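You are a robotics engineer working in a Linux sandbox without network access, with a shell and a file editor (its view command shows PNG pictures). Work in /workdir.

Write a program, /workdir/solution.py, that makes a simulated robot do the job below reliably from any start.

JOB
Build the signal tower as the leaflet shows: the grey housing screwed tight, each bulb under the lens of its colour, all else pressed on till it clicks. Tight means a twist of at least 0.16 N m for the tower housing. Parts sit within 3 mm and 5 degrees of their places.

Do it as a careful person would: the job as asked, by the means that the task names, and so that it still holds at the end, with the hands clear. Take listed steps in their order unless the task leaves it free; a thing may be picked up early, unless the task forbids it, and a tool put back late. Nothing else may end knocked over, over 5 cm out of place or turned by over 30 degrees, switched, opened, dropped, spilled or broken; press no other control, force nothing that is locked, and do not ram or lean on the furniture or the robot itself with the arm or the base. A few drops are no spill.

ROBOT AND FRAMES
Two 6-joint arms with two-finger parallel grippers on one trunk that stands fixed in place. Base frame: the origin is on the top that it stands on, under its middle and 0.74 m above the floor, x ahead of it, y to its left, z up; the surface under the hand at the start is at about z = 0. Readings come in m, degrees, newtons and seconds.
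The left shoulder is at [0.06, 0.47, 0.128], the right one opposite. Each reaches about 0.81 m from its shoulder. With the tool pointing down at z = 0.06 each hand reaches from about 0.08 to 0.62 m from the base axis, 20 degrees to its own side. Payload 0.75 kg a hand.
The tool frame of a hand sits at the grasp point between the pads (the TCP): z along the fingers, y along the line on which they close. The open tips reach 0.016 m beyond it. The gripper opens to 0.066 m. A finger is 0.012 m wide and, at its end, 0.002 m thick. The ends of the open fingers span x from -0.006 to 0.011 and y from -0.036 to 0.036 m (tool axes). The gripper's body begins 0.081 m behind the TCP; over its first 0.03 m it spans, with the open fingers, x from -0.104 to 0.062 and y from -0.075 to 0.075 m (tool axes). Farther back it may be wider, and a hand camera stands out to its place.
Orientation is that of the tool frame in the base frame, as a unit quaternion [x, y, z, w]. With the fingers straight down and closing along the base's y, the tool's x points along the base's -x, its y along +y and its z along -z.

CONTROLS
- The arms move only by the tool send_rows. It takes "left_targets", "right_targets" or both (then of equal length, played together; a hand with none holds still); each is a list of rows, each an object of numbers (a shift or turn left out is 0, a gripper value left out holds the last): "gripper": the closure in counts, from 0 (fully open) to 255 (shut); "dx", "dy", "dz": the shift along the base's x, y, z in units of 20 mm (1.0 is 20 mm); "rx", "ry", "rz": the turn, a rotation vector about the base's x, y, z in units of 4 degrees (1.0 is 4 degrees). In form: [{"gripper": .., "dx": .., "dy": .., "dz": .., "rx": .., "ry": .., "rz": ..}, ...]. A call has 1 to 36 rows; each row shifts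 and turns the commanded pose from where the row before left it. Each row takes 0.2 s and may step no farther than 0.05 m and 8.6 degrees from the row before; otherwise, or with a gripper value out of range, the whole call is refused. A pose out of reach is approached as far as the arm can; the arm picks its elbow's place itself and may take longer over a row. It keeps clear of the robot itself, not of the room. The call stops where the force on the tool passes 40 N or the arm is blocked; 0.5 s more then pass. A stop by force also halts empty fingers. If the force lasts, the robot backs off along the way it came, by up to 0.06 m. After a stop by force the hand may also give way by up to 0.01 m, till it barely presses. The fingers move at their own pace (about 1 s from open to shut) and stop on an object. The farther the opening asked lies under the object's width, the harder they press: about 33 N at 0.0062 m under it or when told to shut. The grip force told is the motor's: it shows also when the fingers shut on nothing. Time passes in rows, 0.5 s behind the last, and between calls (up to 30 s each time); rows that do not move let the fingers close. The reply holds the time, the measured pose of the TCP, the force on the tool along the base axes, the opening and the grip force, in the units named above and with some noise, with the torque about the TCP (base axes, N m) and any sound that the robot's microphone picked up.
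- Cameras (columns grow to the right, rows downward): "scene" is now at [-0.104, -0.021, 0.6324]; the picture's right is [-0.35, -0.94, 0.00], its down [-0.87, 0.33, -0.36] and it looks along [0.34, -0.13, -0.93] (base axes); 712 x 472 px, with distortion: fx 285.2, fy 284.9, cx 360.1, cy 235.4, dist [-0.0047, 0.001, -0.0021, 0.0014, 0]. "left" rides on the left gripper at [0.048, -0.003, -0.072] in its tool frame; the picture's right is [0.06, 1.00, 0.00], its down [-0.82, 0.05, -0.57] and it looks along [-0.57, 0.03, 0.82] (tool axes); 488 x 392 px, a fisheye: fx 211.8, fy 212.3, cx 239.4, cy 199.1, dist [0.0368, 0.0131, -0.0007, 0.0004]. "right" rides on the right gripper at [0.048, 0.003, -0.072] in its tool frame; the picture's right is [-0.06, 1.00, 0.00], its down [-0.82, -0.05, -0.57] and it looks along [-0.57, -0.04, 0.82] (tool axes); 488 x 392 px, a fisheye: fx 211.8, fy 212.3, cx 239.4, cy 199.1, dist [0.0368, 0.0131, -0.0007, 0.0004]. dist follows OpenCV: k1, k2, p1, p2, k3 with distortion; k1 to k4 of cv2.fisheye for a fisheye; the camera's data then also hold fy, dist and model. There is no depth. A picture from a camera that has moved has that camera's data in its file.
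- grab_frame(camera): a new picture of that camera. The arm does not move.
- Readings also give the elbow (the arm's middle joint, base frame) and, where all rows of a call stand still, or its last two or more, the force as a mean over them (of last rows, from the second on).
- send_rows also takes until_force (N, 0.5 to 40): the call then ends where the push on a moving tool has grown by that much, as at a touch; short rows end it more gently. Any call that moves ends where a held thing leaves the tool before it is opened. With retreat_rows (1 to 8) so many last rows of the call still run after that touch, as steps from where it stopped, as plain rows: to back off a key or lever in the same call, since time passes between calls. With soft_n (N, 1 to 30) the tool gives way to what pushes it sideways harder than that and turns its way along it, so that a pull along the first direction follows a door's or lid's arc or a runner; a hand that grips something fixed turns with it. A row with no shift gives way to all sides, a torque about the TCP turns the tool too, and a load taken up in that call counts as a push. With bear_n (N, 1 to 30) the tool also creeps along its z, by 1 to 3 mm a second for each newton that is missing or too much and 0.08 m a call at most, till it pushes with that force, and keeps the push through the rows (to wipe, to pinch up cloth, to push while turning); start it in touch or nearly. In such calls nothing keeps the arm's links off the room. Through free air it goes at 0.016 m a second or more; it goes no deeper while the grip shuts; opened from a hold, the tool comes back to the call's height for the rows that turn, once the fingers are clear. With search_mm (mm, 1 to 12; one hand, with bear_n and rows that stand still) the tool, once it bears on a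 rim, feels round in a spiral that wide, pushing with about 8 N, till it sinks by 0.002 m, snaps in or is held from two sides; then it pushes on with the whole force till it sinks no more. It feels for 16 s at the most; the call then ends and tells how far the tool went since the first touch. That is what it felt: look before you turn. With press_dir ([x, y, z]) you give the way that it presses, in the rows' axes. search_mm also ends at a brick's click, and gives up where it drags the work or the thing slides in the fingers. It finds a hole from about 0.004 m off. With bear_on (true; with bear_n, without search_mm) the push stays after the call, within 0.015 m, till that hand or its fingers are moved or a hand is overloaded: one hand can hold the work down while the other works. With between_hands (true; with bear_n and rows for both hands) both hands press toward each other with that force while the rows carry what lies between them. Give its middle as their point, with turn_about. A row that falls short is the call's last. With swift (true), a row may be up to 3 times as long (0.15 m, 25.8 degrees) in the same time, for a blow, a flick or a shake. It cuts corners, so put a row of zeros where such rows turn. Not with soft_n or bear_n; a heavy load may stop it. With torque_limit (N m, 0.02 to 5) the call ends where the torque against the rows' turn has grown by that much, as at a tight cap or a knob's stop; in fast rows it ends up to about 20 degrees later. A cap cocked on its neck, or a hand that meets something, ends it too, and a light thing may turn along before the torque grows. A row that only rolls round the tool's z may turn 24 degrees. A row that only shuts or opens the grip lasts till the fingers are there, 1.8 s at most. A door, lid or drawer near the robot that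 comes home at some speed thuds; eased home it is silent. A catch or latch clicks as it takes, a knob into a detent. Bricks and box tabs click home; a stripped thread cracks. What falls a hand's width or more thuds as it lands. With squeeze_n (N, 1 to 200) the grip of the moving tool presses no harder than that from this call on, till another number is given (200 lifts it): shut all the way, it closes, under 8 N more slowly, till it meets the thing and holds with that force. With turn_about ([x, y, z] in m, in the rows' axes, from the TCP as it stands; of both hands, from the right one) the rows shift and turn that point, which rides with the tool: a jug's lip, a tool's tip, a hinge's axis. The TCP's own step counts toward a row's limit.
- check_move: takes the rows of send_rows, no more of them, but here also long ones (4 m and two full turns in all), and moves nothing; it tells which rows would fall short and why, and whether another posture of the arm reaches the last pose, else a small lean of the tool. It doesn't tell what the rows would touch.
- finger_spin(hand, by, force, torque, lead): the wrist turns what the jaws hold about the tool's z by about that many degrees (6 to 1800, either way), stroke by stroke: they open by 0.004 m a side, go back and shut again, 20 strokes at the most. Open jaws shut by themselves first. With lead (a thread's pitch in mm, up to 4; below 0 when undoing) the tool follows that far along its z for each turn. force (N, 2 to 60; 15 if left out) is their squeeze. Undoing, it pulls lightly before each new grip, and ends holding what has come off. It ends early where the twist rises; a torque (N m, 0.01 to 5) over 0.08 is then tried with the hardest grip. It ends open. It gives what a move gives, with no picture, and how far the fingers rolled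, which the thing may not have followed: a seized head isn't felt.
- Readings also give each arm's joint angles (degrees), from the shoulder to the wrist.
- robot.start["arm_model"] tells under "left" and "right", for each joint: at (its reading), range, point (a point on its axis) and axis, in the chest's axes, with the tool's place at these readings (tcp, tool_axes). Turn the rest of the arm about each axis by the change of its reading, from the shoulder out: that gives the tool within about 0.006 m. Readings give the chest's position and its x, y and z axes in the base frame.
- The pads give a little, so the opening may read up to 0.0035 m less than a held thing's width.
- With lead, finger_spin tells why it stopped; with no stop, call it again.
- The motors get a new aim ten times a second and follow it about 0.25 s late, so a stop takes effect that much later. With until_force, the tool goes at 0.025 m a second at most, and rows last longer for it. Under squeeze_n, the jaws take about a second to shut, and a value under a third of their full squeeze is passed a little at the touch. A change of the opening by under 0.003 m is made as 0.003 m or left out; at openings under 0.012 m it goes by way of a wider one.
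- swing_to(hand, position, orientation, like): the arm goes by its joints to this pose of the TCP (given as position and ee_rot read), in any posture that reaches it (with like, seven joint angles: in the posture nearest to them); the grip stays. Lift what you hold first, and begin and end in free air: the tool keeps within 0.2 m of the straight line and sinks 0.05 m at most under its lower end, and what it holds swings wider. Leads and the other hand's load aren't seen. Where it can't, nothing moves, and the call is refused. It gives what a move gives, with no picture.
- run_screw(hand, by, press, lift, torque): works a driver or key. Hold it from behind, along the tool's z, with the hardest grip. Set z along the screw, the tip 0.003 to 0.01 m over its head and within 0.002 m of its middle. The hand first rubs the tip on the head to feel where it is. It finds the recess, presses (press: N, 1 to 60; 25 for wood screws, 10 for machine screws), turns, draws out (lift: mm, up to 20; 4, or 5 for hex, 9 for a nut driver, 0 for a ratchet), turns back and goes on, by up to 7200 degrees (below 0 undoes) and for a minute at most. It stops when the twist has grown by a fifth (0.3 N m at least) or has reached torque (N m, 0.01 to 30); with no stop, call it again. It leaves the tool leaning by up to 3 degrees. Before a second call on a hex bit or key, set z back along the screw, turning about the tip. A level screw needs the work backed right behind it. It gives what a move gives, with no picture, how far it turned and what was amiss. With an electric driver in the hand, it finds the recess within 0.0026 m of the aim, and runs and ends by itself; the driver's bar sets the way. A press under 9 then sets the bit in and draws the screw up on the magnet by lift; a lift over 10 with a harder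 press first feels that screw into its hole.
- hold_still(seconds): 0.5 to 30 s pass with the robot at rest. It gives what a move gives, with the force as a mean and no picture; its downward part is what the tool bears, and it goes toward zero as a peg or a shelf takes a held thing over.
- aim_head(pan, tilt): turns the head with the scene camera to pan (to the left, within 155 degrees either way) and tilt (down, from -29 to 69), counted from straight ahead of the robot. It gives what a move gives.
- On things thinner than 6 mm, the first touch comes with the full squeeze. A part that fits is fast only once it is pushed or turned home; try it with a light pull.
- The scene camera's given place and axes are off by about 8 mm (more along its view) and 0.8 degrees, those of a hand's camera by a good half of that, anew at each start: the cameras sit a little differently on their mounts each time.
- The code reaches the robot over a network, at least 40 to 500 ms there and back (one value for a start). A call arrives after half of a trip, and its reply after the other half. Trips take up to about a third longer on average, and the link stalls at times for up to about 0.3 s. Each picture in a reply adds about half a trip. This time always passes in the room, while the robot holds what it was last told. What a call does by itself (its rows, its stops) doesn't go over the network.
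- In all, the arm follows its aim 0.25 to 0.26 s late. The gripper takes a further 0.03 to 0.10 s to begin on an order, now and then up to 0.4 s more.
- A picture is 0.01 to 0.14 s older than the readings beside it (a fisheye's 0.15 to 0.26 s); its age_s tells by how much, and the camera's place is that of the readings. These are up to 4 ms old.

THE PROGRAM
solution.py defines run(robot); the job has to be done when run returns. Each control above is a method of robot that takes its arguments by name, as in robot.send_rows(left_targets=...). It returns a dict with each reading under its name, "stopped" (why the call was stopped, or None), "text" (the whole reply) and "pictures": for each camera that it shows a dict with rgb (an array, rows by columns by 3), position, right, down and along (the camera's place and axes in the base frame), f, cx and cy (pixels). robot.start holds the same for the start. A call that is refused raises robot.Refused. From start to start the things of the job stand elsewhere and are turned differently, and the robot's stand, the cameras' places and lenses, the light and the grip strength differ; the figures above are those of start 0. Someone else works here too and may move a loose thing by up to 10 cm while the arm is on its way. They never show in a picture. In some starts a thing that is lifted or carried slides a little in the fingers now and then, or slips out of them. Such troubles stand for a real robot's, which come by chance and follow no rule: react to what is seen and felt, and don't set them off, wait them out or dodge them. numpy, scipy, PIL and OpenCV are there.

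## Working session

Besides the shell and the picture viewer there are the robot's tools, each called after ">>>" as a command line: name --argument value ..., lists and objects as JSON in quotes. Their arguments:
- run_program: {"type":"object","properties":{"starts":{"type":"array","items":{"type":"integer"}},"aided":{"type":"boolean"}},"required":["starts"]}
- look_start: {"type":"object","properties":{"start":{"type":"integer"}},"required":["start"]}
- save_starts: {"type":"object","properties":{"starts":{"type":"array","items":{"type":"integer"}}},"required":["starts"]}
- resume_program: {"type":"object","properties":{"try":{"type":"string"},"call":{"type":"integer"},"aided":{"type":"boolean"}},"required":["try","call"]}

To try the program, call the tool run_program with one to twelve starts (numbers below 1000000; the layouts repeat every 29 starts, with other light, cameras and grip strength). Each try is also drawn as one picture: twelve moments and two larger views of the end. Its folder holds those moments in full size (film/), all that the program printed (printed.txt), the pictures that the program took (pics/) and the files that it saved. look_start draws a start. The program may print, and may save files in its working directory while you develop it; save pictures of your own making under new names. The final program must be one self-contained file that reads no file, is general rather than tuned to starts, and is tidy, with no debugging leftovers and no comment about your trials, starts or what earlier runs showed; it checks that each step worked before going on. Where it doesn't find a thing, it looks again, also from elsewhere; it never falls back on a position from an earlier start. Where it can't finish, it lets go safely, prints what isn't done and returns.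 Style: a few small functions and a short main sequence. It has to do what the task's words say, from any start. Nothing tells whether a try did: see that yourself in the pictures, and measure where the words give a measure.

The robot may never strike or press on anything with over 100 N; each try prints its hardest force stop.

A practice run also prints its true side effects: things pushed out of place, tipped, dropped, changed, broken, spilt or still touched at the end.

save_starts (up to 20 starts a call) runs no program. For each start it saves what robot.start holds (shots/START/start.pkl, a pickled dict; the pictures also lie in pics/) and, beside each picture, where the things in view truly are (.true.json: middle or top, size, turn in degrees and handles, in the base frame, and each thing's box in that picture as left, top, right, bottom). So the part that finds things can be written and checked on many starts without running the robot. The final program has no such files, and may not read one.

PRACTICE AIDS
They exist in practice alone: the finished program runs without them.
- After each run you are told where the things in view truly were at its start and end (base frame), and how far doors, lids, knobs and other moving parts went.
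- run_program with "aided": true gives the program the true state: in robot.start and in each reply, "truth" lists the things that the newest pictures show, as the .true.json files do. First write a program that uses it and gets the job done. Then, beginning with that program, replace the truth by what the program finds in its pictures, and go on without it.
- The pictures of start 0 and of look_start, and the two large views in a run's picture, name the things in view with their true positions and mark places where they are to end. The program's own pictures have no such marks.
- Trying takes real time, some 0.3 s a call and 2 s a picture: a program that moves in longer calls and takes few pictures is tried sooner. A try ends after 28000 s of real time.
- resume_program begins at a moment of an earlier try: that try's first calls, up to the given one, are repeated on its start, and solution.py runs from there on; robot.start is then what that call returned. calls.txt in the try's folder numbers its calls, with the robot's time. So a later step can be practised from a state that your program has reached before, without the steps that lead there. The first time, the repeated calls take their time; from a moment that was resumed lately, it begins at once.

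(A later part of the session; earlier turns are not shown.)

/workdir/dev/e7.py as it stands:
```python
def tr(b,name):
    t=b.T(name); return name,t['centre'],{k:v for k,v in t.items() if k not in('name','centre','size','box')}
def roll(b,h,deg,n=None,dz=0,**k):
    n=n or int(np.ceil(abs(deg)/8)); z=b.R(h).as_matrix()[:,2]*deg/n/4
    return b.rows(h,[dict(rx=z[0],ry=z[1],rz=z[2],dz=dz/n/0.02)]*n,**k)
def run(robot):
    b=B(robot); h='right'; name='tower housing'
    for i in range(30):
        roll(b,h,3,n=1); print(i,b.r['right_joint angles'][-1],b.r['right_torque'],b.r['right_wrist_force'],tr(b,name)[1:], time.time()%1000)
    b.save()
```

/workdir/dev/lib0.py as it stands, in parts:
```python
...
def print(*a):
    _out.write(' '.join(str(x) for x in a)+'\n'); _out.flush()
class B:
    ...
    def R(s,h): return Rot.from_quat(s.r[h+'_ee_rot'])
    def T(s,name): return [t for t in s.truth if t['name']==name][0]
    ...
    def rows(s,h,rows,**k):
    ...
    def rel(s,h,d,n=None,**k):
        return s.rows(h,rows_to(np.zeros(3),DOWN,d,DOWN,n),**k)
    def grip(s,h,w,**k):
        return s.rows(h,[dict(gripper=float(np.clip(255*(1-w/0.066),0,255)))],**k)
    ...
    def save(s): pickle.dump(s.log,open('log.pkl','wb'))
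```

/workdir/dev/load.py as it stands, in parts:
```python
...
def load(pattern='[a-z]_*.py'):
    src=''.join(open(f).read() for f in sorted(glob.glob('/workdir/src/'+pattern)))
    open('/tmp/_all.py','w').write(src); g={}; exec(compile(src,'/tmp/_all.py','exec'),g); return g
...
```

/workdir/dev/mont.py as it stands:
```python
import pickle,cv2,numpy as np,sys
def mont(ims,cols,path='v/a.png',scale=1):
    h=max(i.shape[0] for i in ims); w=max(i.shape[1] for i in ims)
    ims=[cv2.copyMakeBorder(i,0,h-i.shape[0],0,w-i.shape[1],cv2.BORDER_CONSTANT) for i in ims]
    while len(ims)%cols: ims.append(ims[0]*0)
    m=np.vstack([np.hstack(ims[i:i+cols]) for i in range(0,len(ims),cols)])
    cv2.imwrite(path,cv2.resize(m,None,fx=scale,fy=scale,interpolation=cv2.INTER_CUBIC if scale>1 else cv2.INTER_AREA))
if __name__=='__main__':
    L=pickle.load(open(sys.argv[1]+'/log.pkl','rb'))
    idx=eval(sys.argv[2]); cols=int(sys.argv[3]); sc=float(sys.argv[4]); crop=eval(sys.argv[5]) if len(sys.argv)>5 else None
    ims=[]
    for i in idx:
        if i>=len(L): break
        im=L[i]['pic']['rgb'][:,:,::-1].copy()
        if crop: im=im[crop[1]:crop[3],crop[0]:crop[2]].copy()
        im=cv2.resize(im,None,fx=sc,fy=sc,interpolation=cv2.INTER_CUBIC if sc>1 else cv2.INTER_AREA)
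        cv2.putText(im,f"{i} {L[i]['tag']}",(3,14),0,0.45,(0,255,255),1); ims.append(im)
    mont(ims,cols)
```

```bash
cd /workdir; cat runs/011_start1/out.txt | cut -c1-400
```

```text
0 122.2 [-0.47, 0.36, 0.18] [5.3, 15.3, 1.6] ([0.27, 0.0, 0.048], {'yaw': -22.0, 'tilt': 0, 'foot_top_z': [0.025, 0.07]}) 95.61546730995178
1 125.4 [0.17, 0.34, 0.13] [0.8, -2.2, 0.1] ([0.27, 0.0, 0.048], {'yaw': -25.0, 'tilt': 0, 'foot_top_z': [0.025, 0.07]}) 98.27291178703308
2 128.4 [-0.4, 0.47, 0.11] [7.8, 17.4, 5.5] ([0.27, 0.0, 0.048], {'yaw': -28.0, 'tilt': 0, 'foot_top_z': [0.025, 0.07]}) 100.70024061203003
3 131.1 [0.18, 0.23, 0.13] [-0.1, 1.2, 0.4] ([0.27, 0.0, 0.048], {'yaw': -30.0, 'tilt': 0, 'foot_top_z': [0.025, 0.07]}) 103.5863733291626
4 134.3 [-0.12, 0.57, 0.13] [5.1, 9.8, 0.4] ([0.27, 0.0, 0.048], {'yaw': -33.0, 'tilt': 0, 'foot_top_z': [0.025, 0.07]}) 106.58697605133057
5 137.1 [0.14, 0.31, 0.14] [2.9, 2.6, 1.0] ([0.27, 0.0, 0.048], {'yaw': -36.0, 'tilt': 0, 'foot_top_z': [0.025, 0.07]}) 109.44053292274475
6 140.2 [0.24, 0.38, 0.17] [2.8, 3.0, 0.3] ([0.27, 0.0, 0.048], {'yaw': -39.0, 'tilt': 0, 'foot_top_z': [0.025, 0.07]}) 113.14440751075745
7 143.4 [0.0, 0.58, 0.1] [5.0, 9.5, -0.7] ([0.27, 0.0, 0.047], {'yaw': -42.0, 'tilt': 0, 'foot_top_z': [0.025, 0.07]}) 115.69594597816467
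8 146.3 [0.24, 0.35, 0.12] [2.3, 2.8, 0.3] ([0.27, 0.0, 0.047], {'yaw': -45.0, 'tilt': 0, 'foot_top_z': [0.025, 0.07]}) 118.61923861503601
9 149.3 [0.26, 0.6, 0.09] [2.5, 3.6, 1.2] ([0.27, 0.0, 0.047], {'yaw': -48.0, 'tilt': 0, 'foot_top_z': [0.025, 0.07]}) 121.53170800209045
10 152.2 [0.17, 0.45, 0.17] [4.3, 6.7, -0.4] ([0.27, 0.0, 0.047], {'yaw': -51.0, 'tilt': 0, 'foot_top_z': [0.025, 0.07]}) 124.55061793327332
11 155.6 [0.35, 0.65, 0.09] [2.8, 3.4, 0.4] ([0.27, 0.0, 0.047], {'yaw': -54.0, 'tilt': 0, 'foot_top_z': [0.025, 0.07]}) 127.31974244117737
12 158.1 [0.4, 0.42, 0.11] [2.6, 0.0, -0.7] ([0.27, 0.0, 0.047], {'yaw': -56.0, 'tilt': 0, 'foot_top_z': [0.025, 0.07]}) 131.33510518074036
13 161.5 [0.44, 0.68, 0.1] [3.7, 4.0, 0.7] ([0.27, 0.0, 0.047], {'yaw': -60.0, 'tilt': 0, 'foot_top_z': [0.025, 0.07]}) 133.69696640968323
14 164.1 [0.45, 0.43, 0.13] [1.8, -0.6, 0.5] ([0.27, 0.0, 0.047], {'yaw': -62.0, 'tilt': 0, 'foot_top_z': [0.025, 0.07]}) 136.36852359771729
15 167.4 [0.25, 0.84, 0.05] [7.1, 12.5, 1.1] ([0.27, 0.0, 0.047], {'yaw': -66.0, 'tilt': 0, 'foot_top_z': [0.025, 0.07]}) 138.83105063438416
16 170.3 [0.57, 0.83, 0.09] [4.3, 4.5, 0.4] ([0.27, 0.0, 0.047], {'yaw': -68.0, 'tilt': 0, 'foot_top_z': [0.025, 0.07]}) 141.65650844573975
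17 173.0 [0.45, 0.93, 0.09] [3.9, 3.7, -0.1] ([0.27, 0.0, 0.047], {'yaw': -71.0, 'tilt': 0, 'foot_top_z': [0.025, 0.07]}) 144.40178775787354
18 174.4 [-0.19, 0.52, 0.17] [10.5, 21.2, 7.5] ([0.27, 0.0, 0.047], {'yaw': -73.0, 'tilt': 0, 'foot_top_z': [0.025, 0.07]}) 147.9441990852356
19 174.4 [-0.18, 0.32, 0.15] [7.6, 17.4, 5.3] ([0.27, 0.0, 0.047], {'yaw': -73.0, 'tilt': 0, 'foot_top_z': [0.025, 0.07]}) 150.68484592437744
20 174.4 [-0.22, -0.42, 0.12] [4.4, 13.7, 3.0] ([0.27, 0.0, 0.047], {'yaw': -73.0, 'tilt': 0, 'foot_top_z': [0.025, 0.07]}) 153.45315217971802
21 174.4 [0.05, -0.37, 0.16] [2.2, 9.2, 0.1] ([0.27, 0.0, 0.047], {'yaw': -73.0, 'tilt': 0, 'foot_top_z': [0.025, 0.07]}) 156.37173223495483
22 174.4 [-0.19, -0.3, 0.11] [4.9, 15.1, 1.7] ([0.27, 0.0, 0.047], {'yaw': -73.0, 'tilt': 0, 'foot_top_z': [0.025, 0.07]}) 159.23249697685242
23 174.4 [-0.3, -0.2, 0.14] [4.5, 17.9, 5.4] ([0.27, 0.0, 0.047], {'yaw': -73.0, 'tilt': 0, 'foot_top_z': [0.025, 0.07]}) 162.16691660881042
24 174.4 [-0.24, -0.37, 0.17] [2.9, 15.9, 2.2] ([0.27, 0.0, 0.047], {'yaw': -73.0, 'tilt': 0, 'foot_top_z': [0.025, 0.07]}) 165.9316885471344
25 174.4 [-0.08, -0.44, 0.15] [1.2, 12.4, 1.2] ([0.27, 0.0, 0.047], {'yaw': -73.0, 'tilt': 0, 'foot_top_z': [0.025, 0.07]}) 168.97932767868042
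26 174.4 [0.03, -0.52, 0.11] [-0.7, 10.9, -0.3] ([0.27, 0.0, 0.047], {'yaw': -73.0, 'tilt': 0, 'foot_top_z': [0.025, 0.07]}) 171.99315190315247
27 174.4 [0.15, -0.58, 0.15] [-1.5, 10.0, -0.1] ([0.27, 0.0, 0.047], {'yaw': -73.0, 'tilt': 0, 'foot_top_z': [0.025, 0.07]}) 174.89588165283203
28 174.4 [-0.28, -0.41, 0.16] [1.9, 19.9, 5.0] ([0.27, 0.0, 0.047], {'yaw': -73.0, 'tilt': 0, 'foot_top_z': [0.025, 0.07]}) 178.20135951042175
29 174.4 [0.11, -0.61, 0.16] [-2.4, 10.7, 0.8] ([0.27, 0.0, 0.047], {'yaw': -73.0, 'tilt': 0, 'foot_top_z': [0.025, 0.07]}) 180.97948455810547
```

```bash
cd /workdir; tail -3 runs/009_start1/calls.txt; sed -i 's/range(30)/range(24)/' dev/e7.py; cat dev/lib0.py dev/kin0.py dev/e7.py > solution.py
```

```text
97 132.9 s grab_frame
98 134.4 s send_rows
99 134.7 s grab_frame
```

>>> resume_program --try "009_start1" --call 99 --aided true

```text
start 1: the program ran to its end; ended at 159 s after 24 calls; force stops 0; side effects: tower housing is still touched; picture: runs/012_start1/film.png
truly, at the start (base frame, m): tower housing middle [0.307, -0.358, 0.023], turned 57.0 degrees; green bulb middle [0.379, 0.028, 0.008], turned -168.0 degrees; green lens middle [0.347, -0.272, 0.023], turned -76.0 degrees; yellow bulb middle [0.403, 0.08, 0.008], turned 3.0 degrees; yellow lens middle [0.156, 0.113, 0.023], turned 47.0 degrees; red bulb middle [0.367, -0.038, 0.008], turned -122.0 degrees; red lens middle [0.402, -0.134, 0.023], turned 13.0 degrees; tower buzzer middle [0.189, 0.35, 0.016], turned 162.0 degrees; tower cover middle [0.295, -0.125, 0.009], turned -71.0 degrees; bulb block middle [0.29, 0.215, 0.008], turned -90.0 degrees; signal tower leaflet middle [0.605, 0.022, 0.133], turned -80.0 degrees
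truly, at the end (base frame, m): tower housing middle [0.27, 0.0, 0.045], turned -125.0 degrees; green bulb middle [0.379, 0.028, 0.008], turned -168.0 degrees; green lens middle [0.347, -0.272, 0.023], turned -76.0 degrees; yellow bulb middle [0.403, 0.08, 0.008], turned 3.0 degrees; yellow lens middle [0.156, 0.113, 0.023], turned 47.0 degrees; red bulb middle [0.367, -0.038, 0.008], turned -122.0 degrees; red lens middle [0.402, -0.134, 0.023], turned 13.0 degrees; tower buzzer middle [0.189, 0.35, 0.016], turned 162.0 degrees; tower cover middle [0.295, -0.125, 0.009], turned -71.0 degrees; bulb block middle [0.29, 0.215, 0.008], turned -90.0 degrees; signal tower leaflet middle [0.605, 0.022, 0.133], turned -80.0 degrees
```

```bash
cd /workdir; cat runs/012_start1/out.txt | cut -c1-400
```

```text
0 8.4 [0.23, 0.51, 0.1] [-3.9, -10.8, -5.6] ([0.27, 0.0, 0.046], {'yaw': -50.0, 'tilt': 0, 'foot_top_z': [0.023, 0.068]}) 393.856458902359
1 10.8 [0.25, 1.2, 0.1] [1.4, -2.7, -1.0] ([0.27, 0.0, 0.046], {'yaw': -52.0, 'tilt': 0, 'foot_top_z': [0.023, 0.068]}) 396.9411997795105
2 13.8 [0.44, 1.51, 0.11] [1.7, -1.1, -3.6] ([0.27, 0.0, 0.046], {'yaw': -55.0, 'tilt': 0, 'foot_top_z': [0.023, 0.068]}) 399.295284986496
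3 16.9 [0.56, 1.53, 0.08] [3.0, 1.3, -5.4] ([0.27, 0.0, 0.046], {'yaw': -59.0, 'tilt': 0, 'foot_top_z': [0.023, 0.068]}) 402.3775637149811
4 19.7 [0.72, 1.59, 0.06] [1.7, 0.9, -5.5] ([0.27, 0.0, 0.046], {'yaw': -62.0, 'tilt': 0, 'foot_top_z': [0.023, 0.068]}) 404.8296887874603
5 22.8 [1.04, 1.65, 0.04] [0.1, -6.8, -6.1] ([0.27, 0.0, 0.046], {'yaw': -65.0, 'tilt': 0, 'foot_top_z': [0.023, 0.068]}) 407.01709961891174
6 26.0 [1.27, 1.41, 0.05] [1.1, -0.8, -3.5] ([0.27, 0.0, 0.046], {'yaw': -68.0, 'tilt': 0, 'foot_top_z': [0.023, 0.068]}) 409.670245885849
7 29.1 [1.49, 1.13, 0.04] [-2.0, -8.9, -7.8] ([0.27, 0.0, 0.046], {'yaw': -71.0, 'tilt': 0, 'foot_top_z': [0.023, 0.068]}) 412.476509809494
8 32.0 [1.55, 1.01, 0.05] [-3.7, -12.3, -8.2] ([0.27, 0.0, 0.046], {'yaw': -74.0, 'tilt': 0, 'foot_top_z': [0.023, 0.068]}) 416.677109003067
9 34.8 [1.6, 1.14, 0.05] [-4.4, -12.3, -7.8] ([0.27, 0.0, 0.046], {'yaw': -77.0, 'tilt': 0, 'foot_top_z': [0.023, 0.068]}) 420.2940483093262
10 38.3 [1.68, 1.15, 0.08] [-3.6, -11.9, -8.7] ([0.27, 0.0, 0.046], {'yaw': -81.0, 'tilt': 0, 'foot_top_z': [0.023, 0.068]}) 422.60414695739746
11 41.3 [1.77, 1.1, 0.05] [-3.5, -11.4, -9.4] ([0.27, 0.0, 0.046], {'yaw': -84.0, 'tilt': 0, 'foot_top_z': [0.023, 0.068]}) 425.0792980194092
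12 44.4 [1.76, 0.98, 0.05] [-3.6, -11.8, -9.9] ([0.27, 0.0, 0.046], {'yaw': -88.0, 'tilt': 0, 'foot_top_z': [0.023, 0.068]}) 427.7237720489502
13 47.4 [1.72, 1.21, -0.03] [0.8, -2.1, -4.6] ([0.27, 0.0, 0.046], {'yaw': -91.0, 'tilt': 0, 'foot_top_z': [0.023, 0.068]}) 430.9848303794861
14 50.2 [1.85, 1.11, 0.04] [0.6, -2.1, -8.1] ([0.27, 0.0, 0.046], {'yaw': -94.0, 'tilt': 0, 'foot_top_z': [0.023, 0.068]}) 433.6584551334381
15 53.6 [1.83, 1.04, -0.03] [1.6, 0.1, -6.9] ([0.27, 0.0, 0.045], {'yaw': -98.0, 'tilt': 0, 'foot_top_z': [0.023, 0.068]}) 435.9133560657501
16 56.5 [1.68, 0.86, 0.03] [-0.9, -5.9, -8.6] ([0.27, 0.0, 0.045], {'yaw': -101.0, 'tilt': 0, 'foot_top_z': [0.023, 0.068]}) 439.2024681568146
17 59.6 [1.91, 0.61, 0.02] [-3.3, -9.3, -10.5] ([0.27, 0.0, 0.045], {'yaw': -104.0, 'tilt': 0, 'foot_top_z': [0.023, 0.068]}) 441.8846251964569
18 62.8 [1.65, 0.68, -0.03] [1.3, -1.3, -9.0] ([0.27, 0.0, 0.045], {'yaw': -108.0, 'tilt': 0, 'foot_top_z': [0.023, 0.068]}) 444.49751806259155
19 66.1 [1.5, 0.43, 0.02] [-2.0, -7.1, -10.0] ([0.27, 0.0, 0.045], {'yaw': -112.0, 'tilt': 0, 'foot_top_z': [0.023, 0.068]}) 446.88583874702454
20 69.0 [1.1, 0.3, 0.05] [-2.5, -6.2, -10.8] ([0.27, 0.0, 0.045], {'yaw': -115.0, 'tilt': 0, 'foot_top_z': [0.023, 0.068]}) 449.63322257995605
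21 72.1 [2.08, 0.08, 0.02] [-3.8, -13.2, -10.4] ([0.27, 0.0, 0.045], {'yaw': -119.0, 'tilt': 0, 'foot_top_z': [0.023, 0.068]}) 452.8681380748749
22 75.0 [1.18, 0.23, 0.01] [-2.3, -7.2, -10.8] ([0.27, 0.0, 0.045], {'yaw': -122.0, 'tilt': 0, 'foot_top_z': [0.023, 0.068]}) 455.2703673839569
23 78.1 [0.86, 0.15, 0.03] [-1.5, -4.1, -9.9] ([0.27, 0.0, 0.045], {'yaw': -125.0, 'tilt': 0, 'foot_top_z': [0.023, 0.068]}) 458.0137584209442
```

```bash
cd /workdir; cat > dev/e7.py <<'E'
def tr(b,name):
    t=b.T(name); return name,t['centre'],{k:v for k,v in t.items() if k not in('name','centre','size','box')}
def roll(b,h,deg,n=None,dz=0,**k):
    n=n or int(np.ceil(abs(deg)/23)); z=b.R(h).as_matrix()[:,2]*deg/n/4
    return b.rows(h,[dict(rx=z[0],ry=z[1],rz=z[2],dz=dz/n/0.02)]*n,**k)
def run(robot):
    b=B(robot); h='right'; name='tower housing'
    def show(): print(b.r['right_joint angles'][-1],b.r['right_torque'],b.r['right_wrist_force'],b.r['right_gripper_width'],tr(b,name)[1:],round(time.time()%1000,1),b.r['time_s'])
    b.grip(h,0.066); b.rel(h,[0,0.003,0.006]); roll(b,h,-60); show(); b.grip(h,0); show()
    for i in range(2):
        for k in range(8):
            roll(b,h,20); show()
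        b.grip(h,0.066); roll(b,h,-160); show(); b.grip(h,0); show()
    b.save()
E
cat dev/lib0.py dev/kin0.py dev/e7.py > solution.py
```

```text
(no output)
```

>>> resume_program --try "009_start1" --call 99 --aided true

```text
start 1: the program ran to its end; ended at 168 s after 26 calls; force stops 2, the hardest at 47 N; side effects: none; picture: runs/013_start1/film.png
truly, at the start (base frame, m): tower housing middle [0.307, -0.358, 0.023], turned 57.0 degrees; green bulb middle [0.379, 0.028, 0.008], turned -168.0 degrees; green lens middle [0.347, -0.272, 0.023], turned -76.0 degrees; yellow bulb middle [0.403, 0.08, 0.008], turned 3.0 degrees; yellow lens middle [0.156, 0.113, 0.023], turned 47.0 degrees; red bulb middle [0.367, -0.038, 0.008], turned -122.0 degrees; red lens middle [0.402, -0.134, 0.023], turned 13.0 degrees; tower buzzer middle [0.189, 0.35, 0.016], turned 162.0 degrees; tower cover middle [0.295, -0.125, 0.009], turned -71.0 degrees; bulb block middle [0.29, 0.215, 0.008], turned -90.0 degrees; signal tower leaflet middle [0.605, 0.022, 0.133], turned -80.0 degrees
truly, at the end (base frame, m): tower housing middle [0.27, 0.0, 0.045], turned 89.0 degrees; green bulb middle [0.379, 0.028, 0.008], turned -168.0 degrees; green lens middle [0.347, -0.272, 0.023], turned -76.0 degrees; yellow bulb middle [0.403, 0.08, 0.008], turned 3.0 degrees; yellow lens middle [0.156, 0.113, 0.023], turned 47.0 degrees; red bulb middle [0.367, -0.038, 0.008], turned -122.0 degrees; red lens middle [0.402, -0.134, 0.023], turned 13.0 degrees; tower buzzer middle [0.189, 0.35, 0.016], turned 162.0 degrees; tower cover middle [0.295, -0.125, 0.009], turned -71.0 degrees; bulb block middle [0.29, 0.215, 0.008], turned -90.0 degrees; signal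 tower leaflet middle [0.605, 0.022, 0.133], turned -80.0 degrees
```

```bash
cd /workdir; cat runs/013_start1/out.txt | cut -c1-400
```

```text
-52.9 [0.28, -0.11, -0.02] [-6.0, -14.5, -1.2] 0.066 ([0.27, 0.0, 0.046], {'yaw': -48.0, 'tilt': 0, 'foot_top_z': [0.023, 0.068]}) 586.5 138.3
-53.8 [-0.15, -0.12, 0.07] [2.5, 2.9, 6.3] 0.0492 ([0.27, 0.0, 0.046], {'yaw': -53.0, 'tilt': 0, 'foot_top_z': [0.023, 0.068]}) 589.6 140.0
-34.8 [-0.31, 0.72, 0.08] [4.7, 5.8, 7.9] 0.0486 ([0.27, 0.0, 0.046], {'yaw': -72.0, 'tilt': 0, 'foot_top_z': [0.023, 0.068]}) 591.8 140.9
-15.3 [0.49, 1.08, 0.05] [-2.5, -9.6, 0.9] 0.0484 ([0.27, 0.0, 0.046], {'yaw': -90.0, 'tilt': 0, 'foot_top_z': [0.023, 0.068]}) 594.3 141.9
4.5 [1.03, 1.25, 0.07] [-1.4, -10.5, 0.2] 0.049 ([0.27, 0.0, 0.045], {'yaw': -110.0, 'tilt': 0, 'foot_top_z': [0.023, 0.068]}) 598.4 142.9
24.8 [1.49, 1.15, 0.05] [-1.6, -11.5, 0.0] 0.0505 ([0.27, 0.0, 0.045], {'yaw': -130.0, 'tilt': 0, 'foot_top_z': [0.023, 0.068]}) 601.8 144.1
45.0 [1.67, 0.69, 0.03] [-2.3, -12.1, -0.3] 0.052 ([0.27, 0.0, 0.045], {'yaw': -152.0, 'tilt': 0, 'foot_top_z': [0.023, 0.068]}) 605.2 145.0
65.6 [1.86, 0.14, 0.0] [-5.2, -14.7, 0.0] 0.0526 ([0.27, 0.0, 0.045], {'yaw': -174.0, 'tilt': 0, 'foot_top_z': [0.023, 0.068]}) 608.4 146.0
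85.7 [0.78, -0.13, 0.0] [-4.5, -12.2, -0.2] 0.0526 ([0.27, 0.0, 0.045], {'yaw': 164.0, 'tilt': 0, 'foot_top_z': [0.022, 0.068]}) 611.4 147.0
106.0 [0.64, -0.27, 0.05] [-4.0, -11.0, 0.5] 0.0514 ([0.27, 0.0, 0.045], {'yaw': 142.0, 'tilt': 0, 'foot_top_z': [0.022, 0.067]}) 614.5 147.9
-53.2 [-0.09, 0.03, -0.02] [-3.5, -7.1, -0.2] 0.066 ([0.27, 0.0, 0.045], {'yaw': 142.0, 'tilt': 0, 'foot_top_z': [0.022, 0.067]}) 620.6 151.5
-53.4 [-0.16, 0.1, -0.06] [4.8, 7.9, 4.8] 0.0503 ([0.27, 0.0, 0.045], {'yaw': 139.0, 'tilt': 0, 'foot_top_z': [0.022, 0.067]}) 625.6 153.3
-35.1 [0.19, 0.59, 0.09] [0.6, -4.1, 0.9] 0.0493 ([0.27, 0.0, 0.045], {'yaw': 120.0, 'tilt': 0, 'foot_top_z': [0.022, 0.067]}) 628.5 154.3
-16.2 [0.48, 0.88, 0.29] [-1.6, -12.7, -0.3] 0.049 ([0.27, 0.0, 0.045], {'yaw': 102.0, 'tilt': 0, 'foot_top_z': [0.022, 0.067]}) 631.4 155.3
1.7 [0.42, 0.67, 0.81] [-4.8, -15.5, 0.1] 0.0496 ([0.27, 0.0, 0.045], {'yaw': 89.0, 'tilt': 0, 'foot_top_z': [0.022, 0.067]}) 634.1 156.2
20.5 [0.66, 1.37, 1.1] [-4.8, -18.2, 11.3] 0.0493 ([0.27, 0.0, 0.045], {'yaw': 89.0, 'tilt': 0, 'foot_top_z': [0.022, 0.067]}) 636.7 157.2
   >> ['stopped in row 1 (right hand): the force on the tool passed its limit at 40 N (the readings are from after the stop); the commanded pose is now the measured one']
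39.0 [0.38, -0.56, -0.46] [-1.0, 1.5, 9.8] 0.0441 ([0.27, 0.0, 0.045], {'yaw': 90.0, 'tilt': 0, 'foot_top_z': [0.022, 0.067]}) 640.0 158.4
55.6 [-0.18, 0.2, 0.25] [-1.0, 9.6, 7.1] 0.0362 ([0.27, 0.0, 0.045], {'yaw': 89.0, 'tilt': 0, 'foot_top_z': [0.022, 0.067]}) 643.7 160.1
   >> ['stopped in row 1 (right hand): the held thing left the tool; the commanded pose is now the measured one']
75.9 [-0.15, -0.01, -0.02] [-1.9, -3.3, -0.3] 0.0 ([0.27, 0.0, 0.045], {'yaw': 92.0, 'tilt': 0, 'foot_top_z': [0.022, 0.067]}) 648.4 161.7
95.3 [-0.18, 0.12, 0.02] [0.7, 5.1, 3.1] 0.0 ([0.27, 0.0, 0.045], {'yaw': 92.0, 'tilt': 0, 'foot_top_z': [0.022, 0.067]}) 650.4 162.7
   >> ['stopped in row 6 (right hand): the force on the tool passed its limit at 47 N (the readings are from after the stop); the commanded pose is now the measured one']
11.5 [-0.25, 0.15, -0.03] [-0.4, -1.8, 1.4] 0.066 ([0.27, 0.0, 0.045], {'yaw': 92.0, 'tilt': 0, 'foot_top_z': [0.022, 0.067]}) 656.5 166.3
17.9 [-0.27, 0.02, 0.01] [-0.2, -1.2, 2.1] 0.0 ([0.27, 0.0, 0.045], {'yaw': 89.0, 'tilt': 0, 'foot_top_z': [0.022, 0.067]}) 659.8 168.0
```

```bash
cd /workdir; ls runs/013_start1/film runs/006_start1/film; python3 - <<'E'
import pickle,numpy as np
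L=pickle.load(open('runs/006_start1/log.pkl','rb'))
print([(i,l['tag'],l['cam']) for i,l in enumerate(L)])
for s in range(32):
    d=pickle.load(open(f'shots/{s}/start.pkl','rb')); m=d['arm_model']
    if s==0: print(m['left'])
    print(s,d['chest position'],np.round(m['left']['joints'][0]['point'],3) if 'joints' in m['left'] else '',end='; ')
E
python3 dev/mont.py runs/006_start1 "[4,5,10,11,16,17]" 3 1.0
```

```text
runs/006_start1/film:
00_0s.png
01_11s.png
02_23s.png
03_36s.png
04_48s.png
05_61s.png
06_78s.png
07_89s.png
08_101s.png
09_112s.png
10_128s.png
11_138s.png

runs/013_start1/film:
00_134s.png
01_134s.png
02_135s.png
03_135s.png
04_142s.png
05_142s.png
06_151s.png
07_151s.png
08_160s.png
09_160s.png
10_168s.png
11_168s.png
[(0, 'tower housing above', 'right'), (1, 'tower housing around', 'right'), (2, 'tower housing gripped', 'right'), (3, 'tower housing lifted', 'right'), (4, 'tower housing under', 'left'), (5, 'tower housing side', 'left'), (6, 'green lens above', 'right'), (7, 'green lens around', 'right'), (8, 'green lens gripped', 'right'), (9, 'green lens lifted', 'right'), (10, 'green lens under', 'left'), (11, 'green lens side', 'left'), (12, 'tower cover above', 'right'), (13, 'tower cover around', 'right'), (14, 'tower cover gripped', 'right'), (15, 'tower cover lifted', 'right'), (16, 'tower cover under', 'left'), (17, 'tower cover side', 'left'), (18, 'tower buzzer above', 'left'), (19, 'tower buzzer around', 'left'), (20, 'tower buzzer gripped', 'left'), (21, 'tower buzzer lifted', 'left'), (22, 'tower buzzer under', 'right'), (23, 'tower buzzer side', 'right'), (24, 'base side', 'left'), (25, 'base top', 'left'), (26, 'bulb', 'left')]
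{'at': [-0.13, -3.96, 0.0, 99.13, -0.03, 85.48, -0.21], 'range': [[-175.0, 175.0], [-104.0, 70.0], [0.0, 0.0], [2.0, 178.0], [-175.0, 175.0], [-105.0, 126.0], [-175.0, 175.0]], 'point': [[0.06, 0.47, -0.048], [0.06, 0.47, 0.0], [0.06, 0.47, 0.0], [0.0987, 0.4701, 0.3034], [0.2979, 0.4705, 0.2854], [0.3975, 0.4707, 0.2764], [0.3963, 0.4708, 0.1716]], 'axis': [[0.0, 0.0, -1.0], [-0.0022, 1.0, 0.0], [0.0, 0.0, 0.0], [-0.0022, 1.0, 0.0], [-0.9959, -0.0022, 0.0902], [-0.0022, 1.0, 0.0005], [0.0114, -0.0005, 0.9999]], 'slides': [False, False, False, False, False, False, False], 'tcp': [0.3953, 0.4709, 0.0767], 'tool_axes': [[-0.9999, 0.0007, 0.0106], [0.0007, 1.0, 0.0005], [-0.0106, 0.0005, -0.9999]]}
0 [0.0001, -0.0, 0.1281] ; 1 [0.0, -0.0001, 0.1281] ; 2 [-0.0, 0.0001, 0.128] ; 3 [-0.0001, -0.0001, 0.1279] ; 4 [0.0, -0.0001, 0.1279] ; 5 [-0.0001, -0.0001, 0.128] ; 6 [0.0, -0.0003, 0.128] ; 7 [0.0, 0.0, 0.128] ; 8 [0.0001, -0.0001, 0.1279] ; 9 [-0.0, -0.0, 0.1279] ; 10 [-0.0001, -0.0001, 0.1279] ; 11 [0.0001, -0.0, 0.1281] ; 12 [-0.0001, 0.0001, 0.1279] ; 13 [0.0, -0.0, 0.1281] ; 14 [-0.0002, -0.0002, 0.128] ; 15 [-0.0002, -0.0001, 0.1281] ; 16 [-0.0001, 0.0001, 0.1282] ; 17 [0.0001, 0.0, 0.128] ; 18 [-0.0001, -0.0, 0.1281] ; 19 [-0.0001, 0.0, 0.128] ; 20 [-0.0001, 0.0, 0.1278] ; 21 [0.0, -0.0, 0.1282] ; 22 [0.0, -0.0001, 0.1279] ; 23 [0.0001, -0.0002, 0.1281] ; 24 [-0.0, 0.0001, 0.1278] ; 25 [0.0, 0.0001, 0.128] ; 26 [-0.0003, -0.0001, 0.1281] ; 27 [0.0001, -0.0001, 0.1281] ; 28 [0.0001, -0.0001, 0.1278] ; 29 [0.0001, -0.0, 0.128] ; 30 [-0.0, 0.0001, 0.128] ; 31 [0.0001, 0.0, 0.128] ; 
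```

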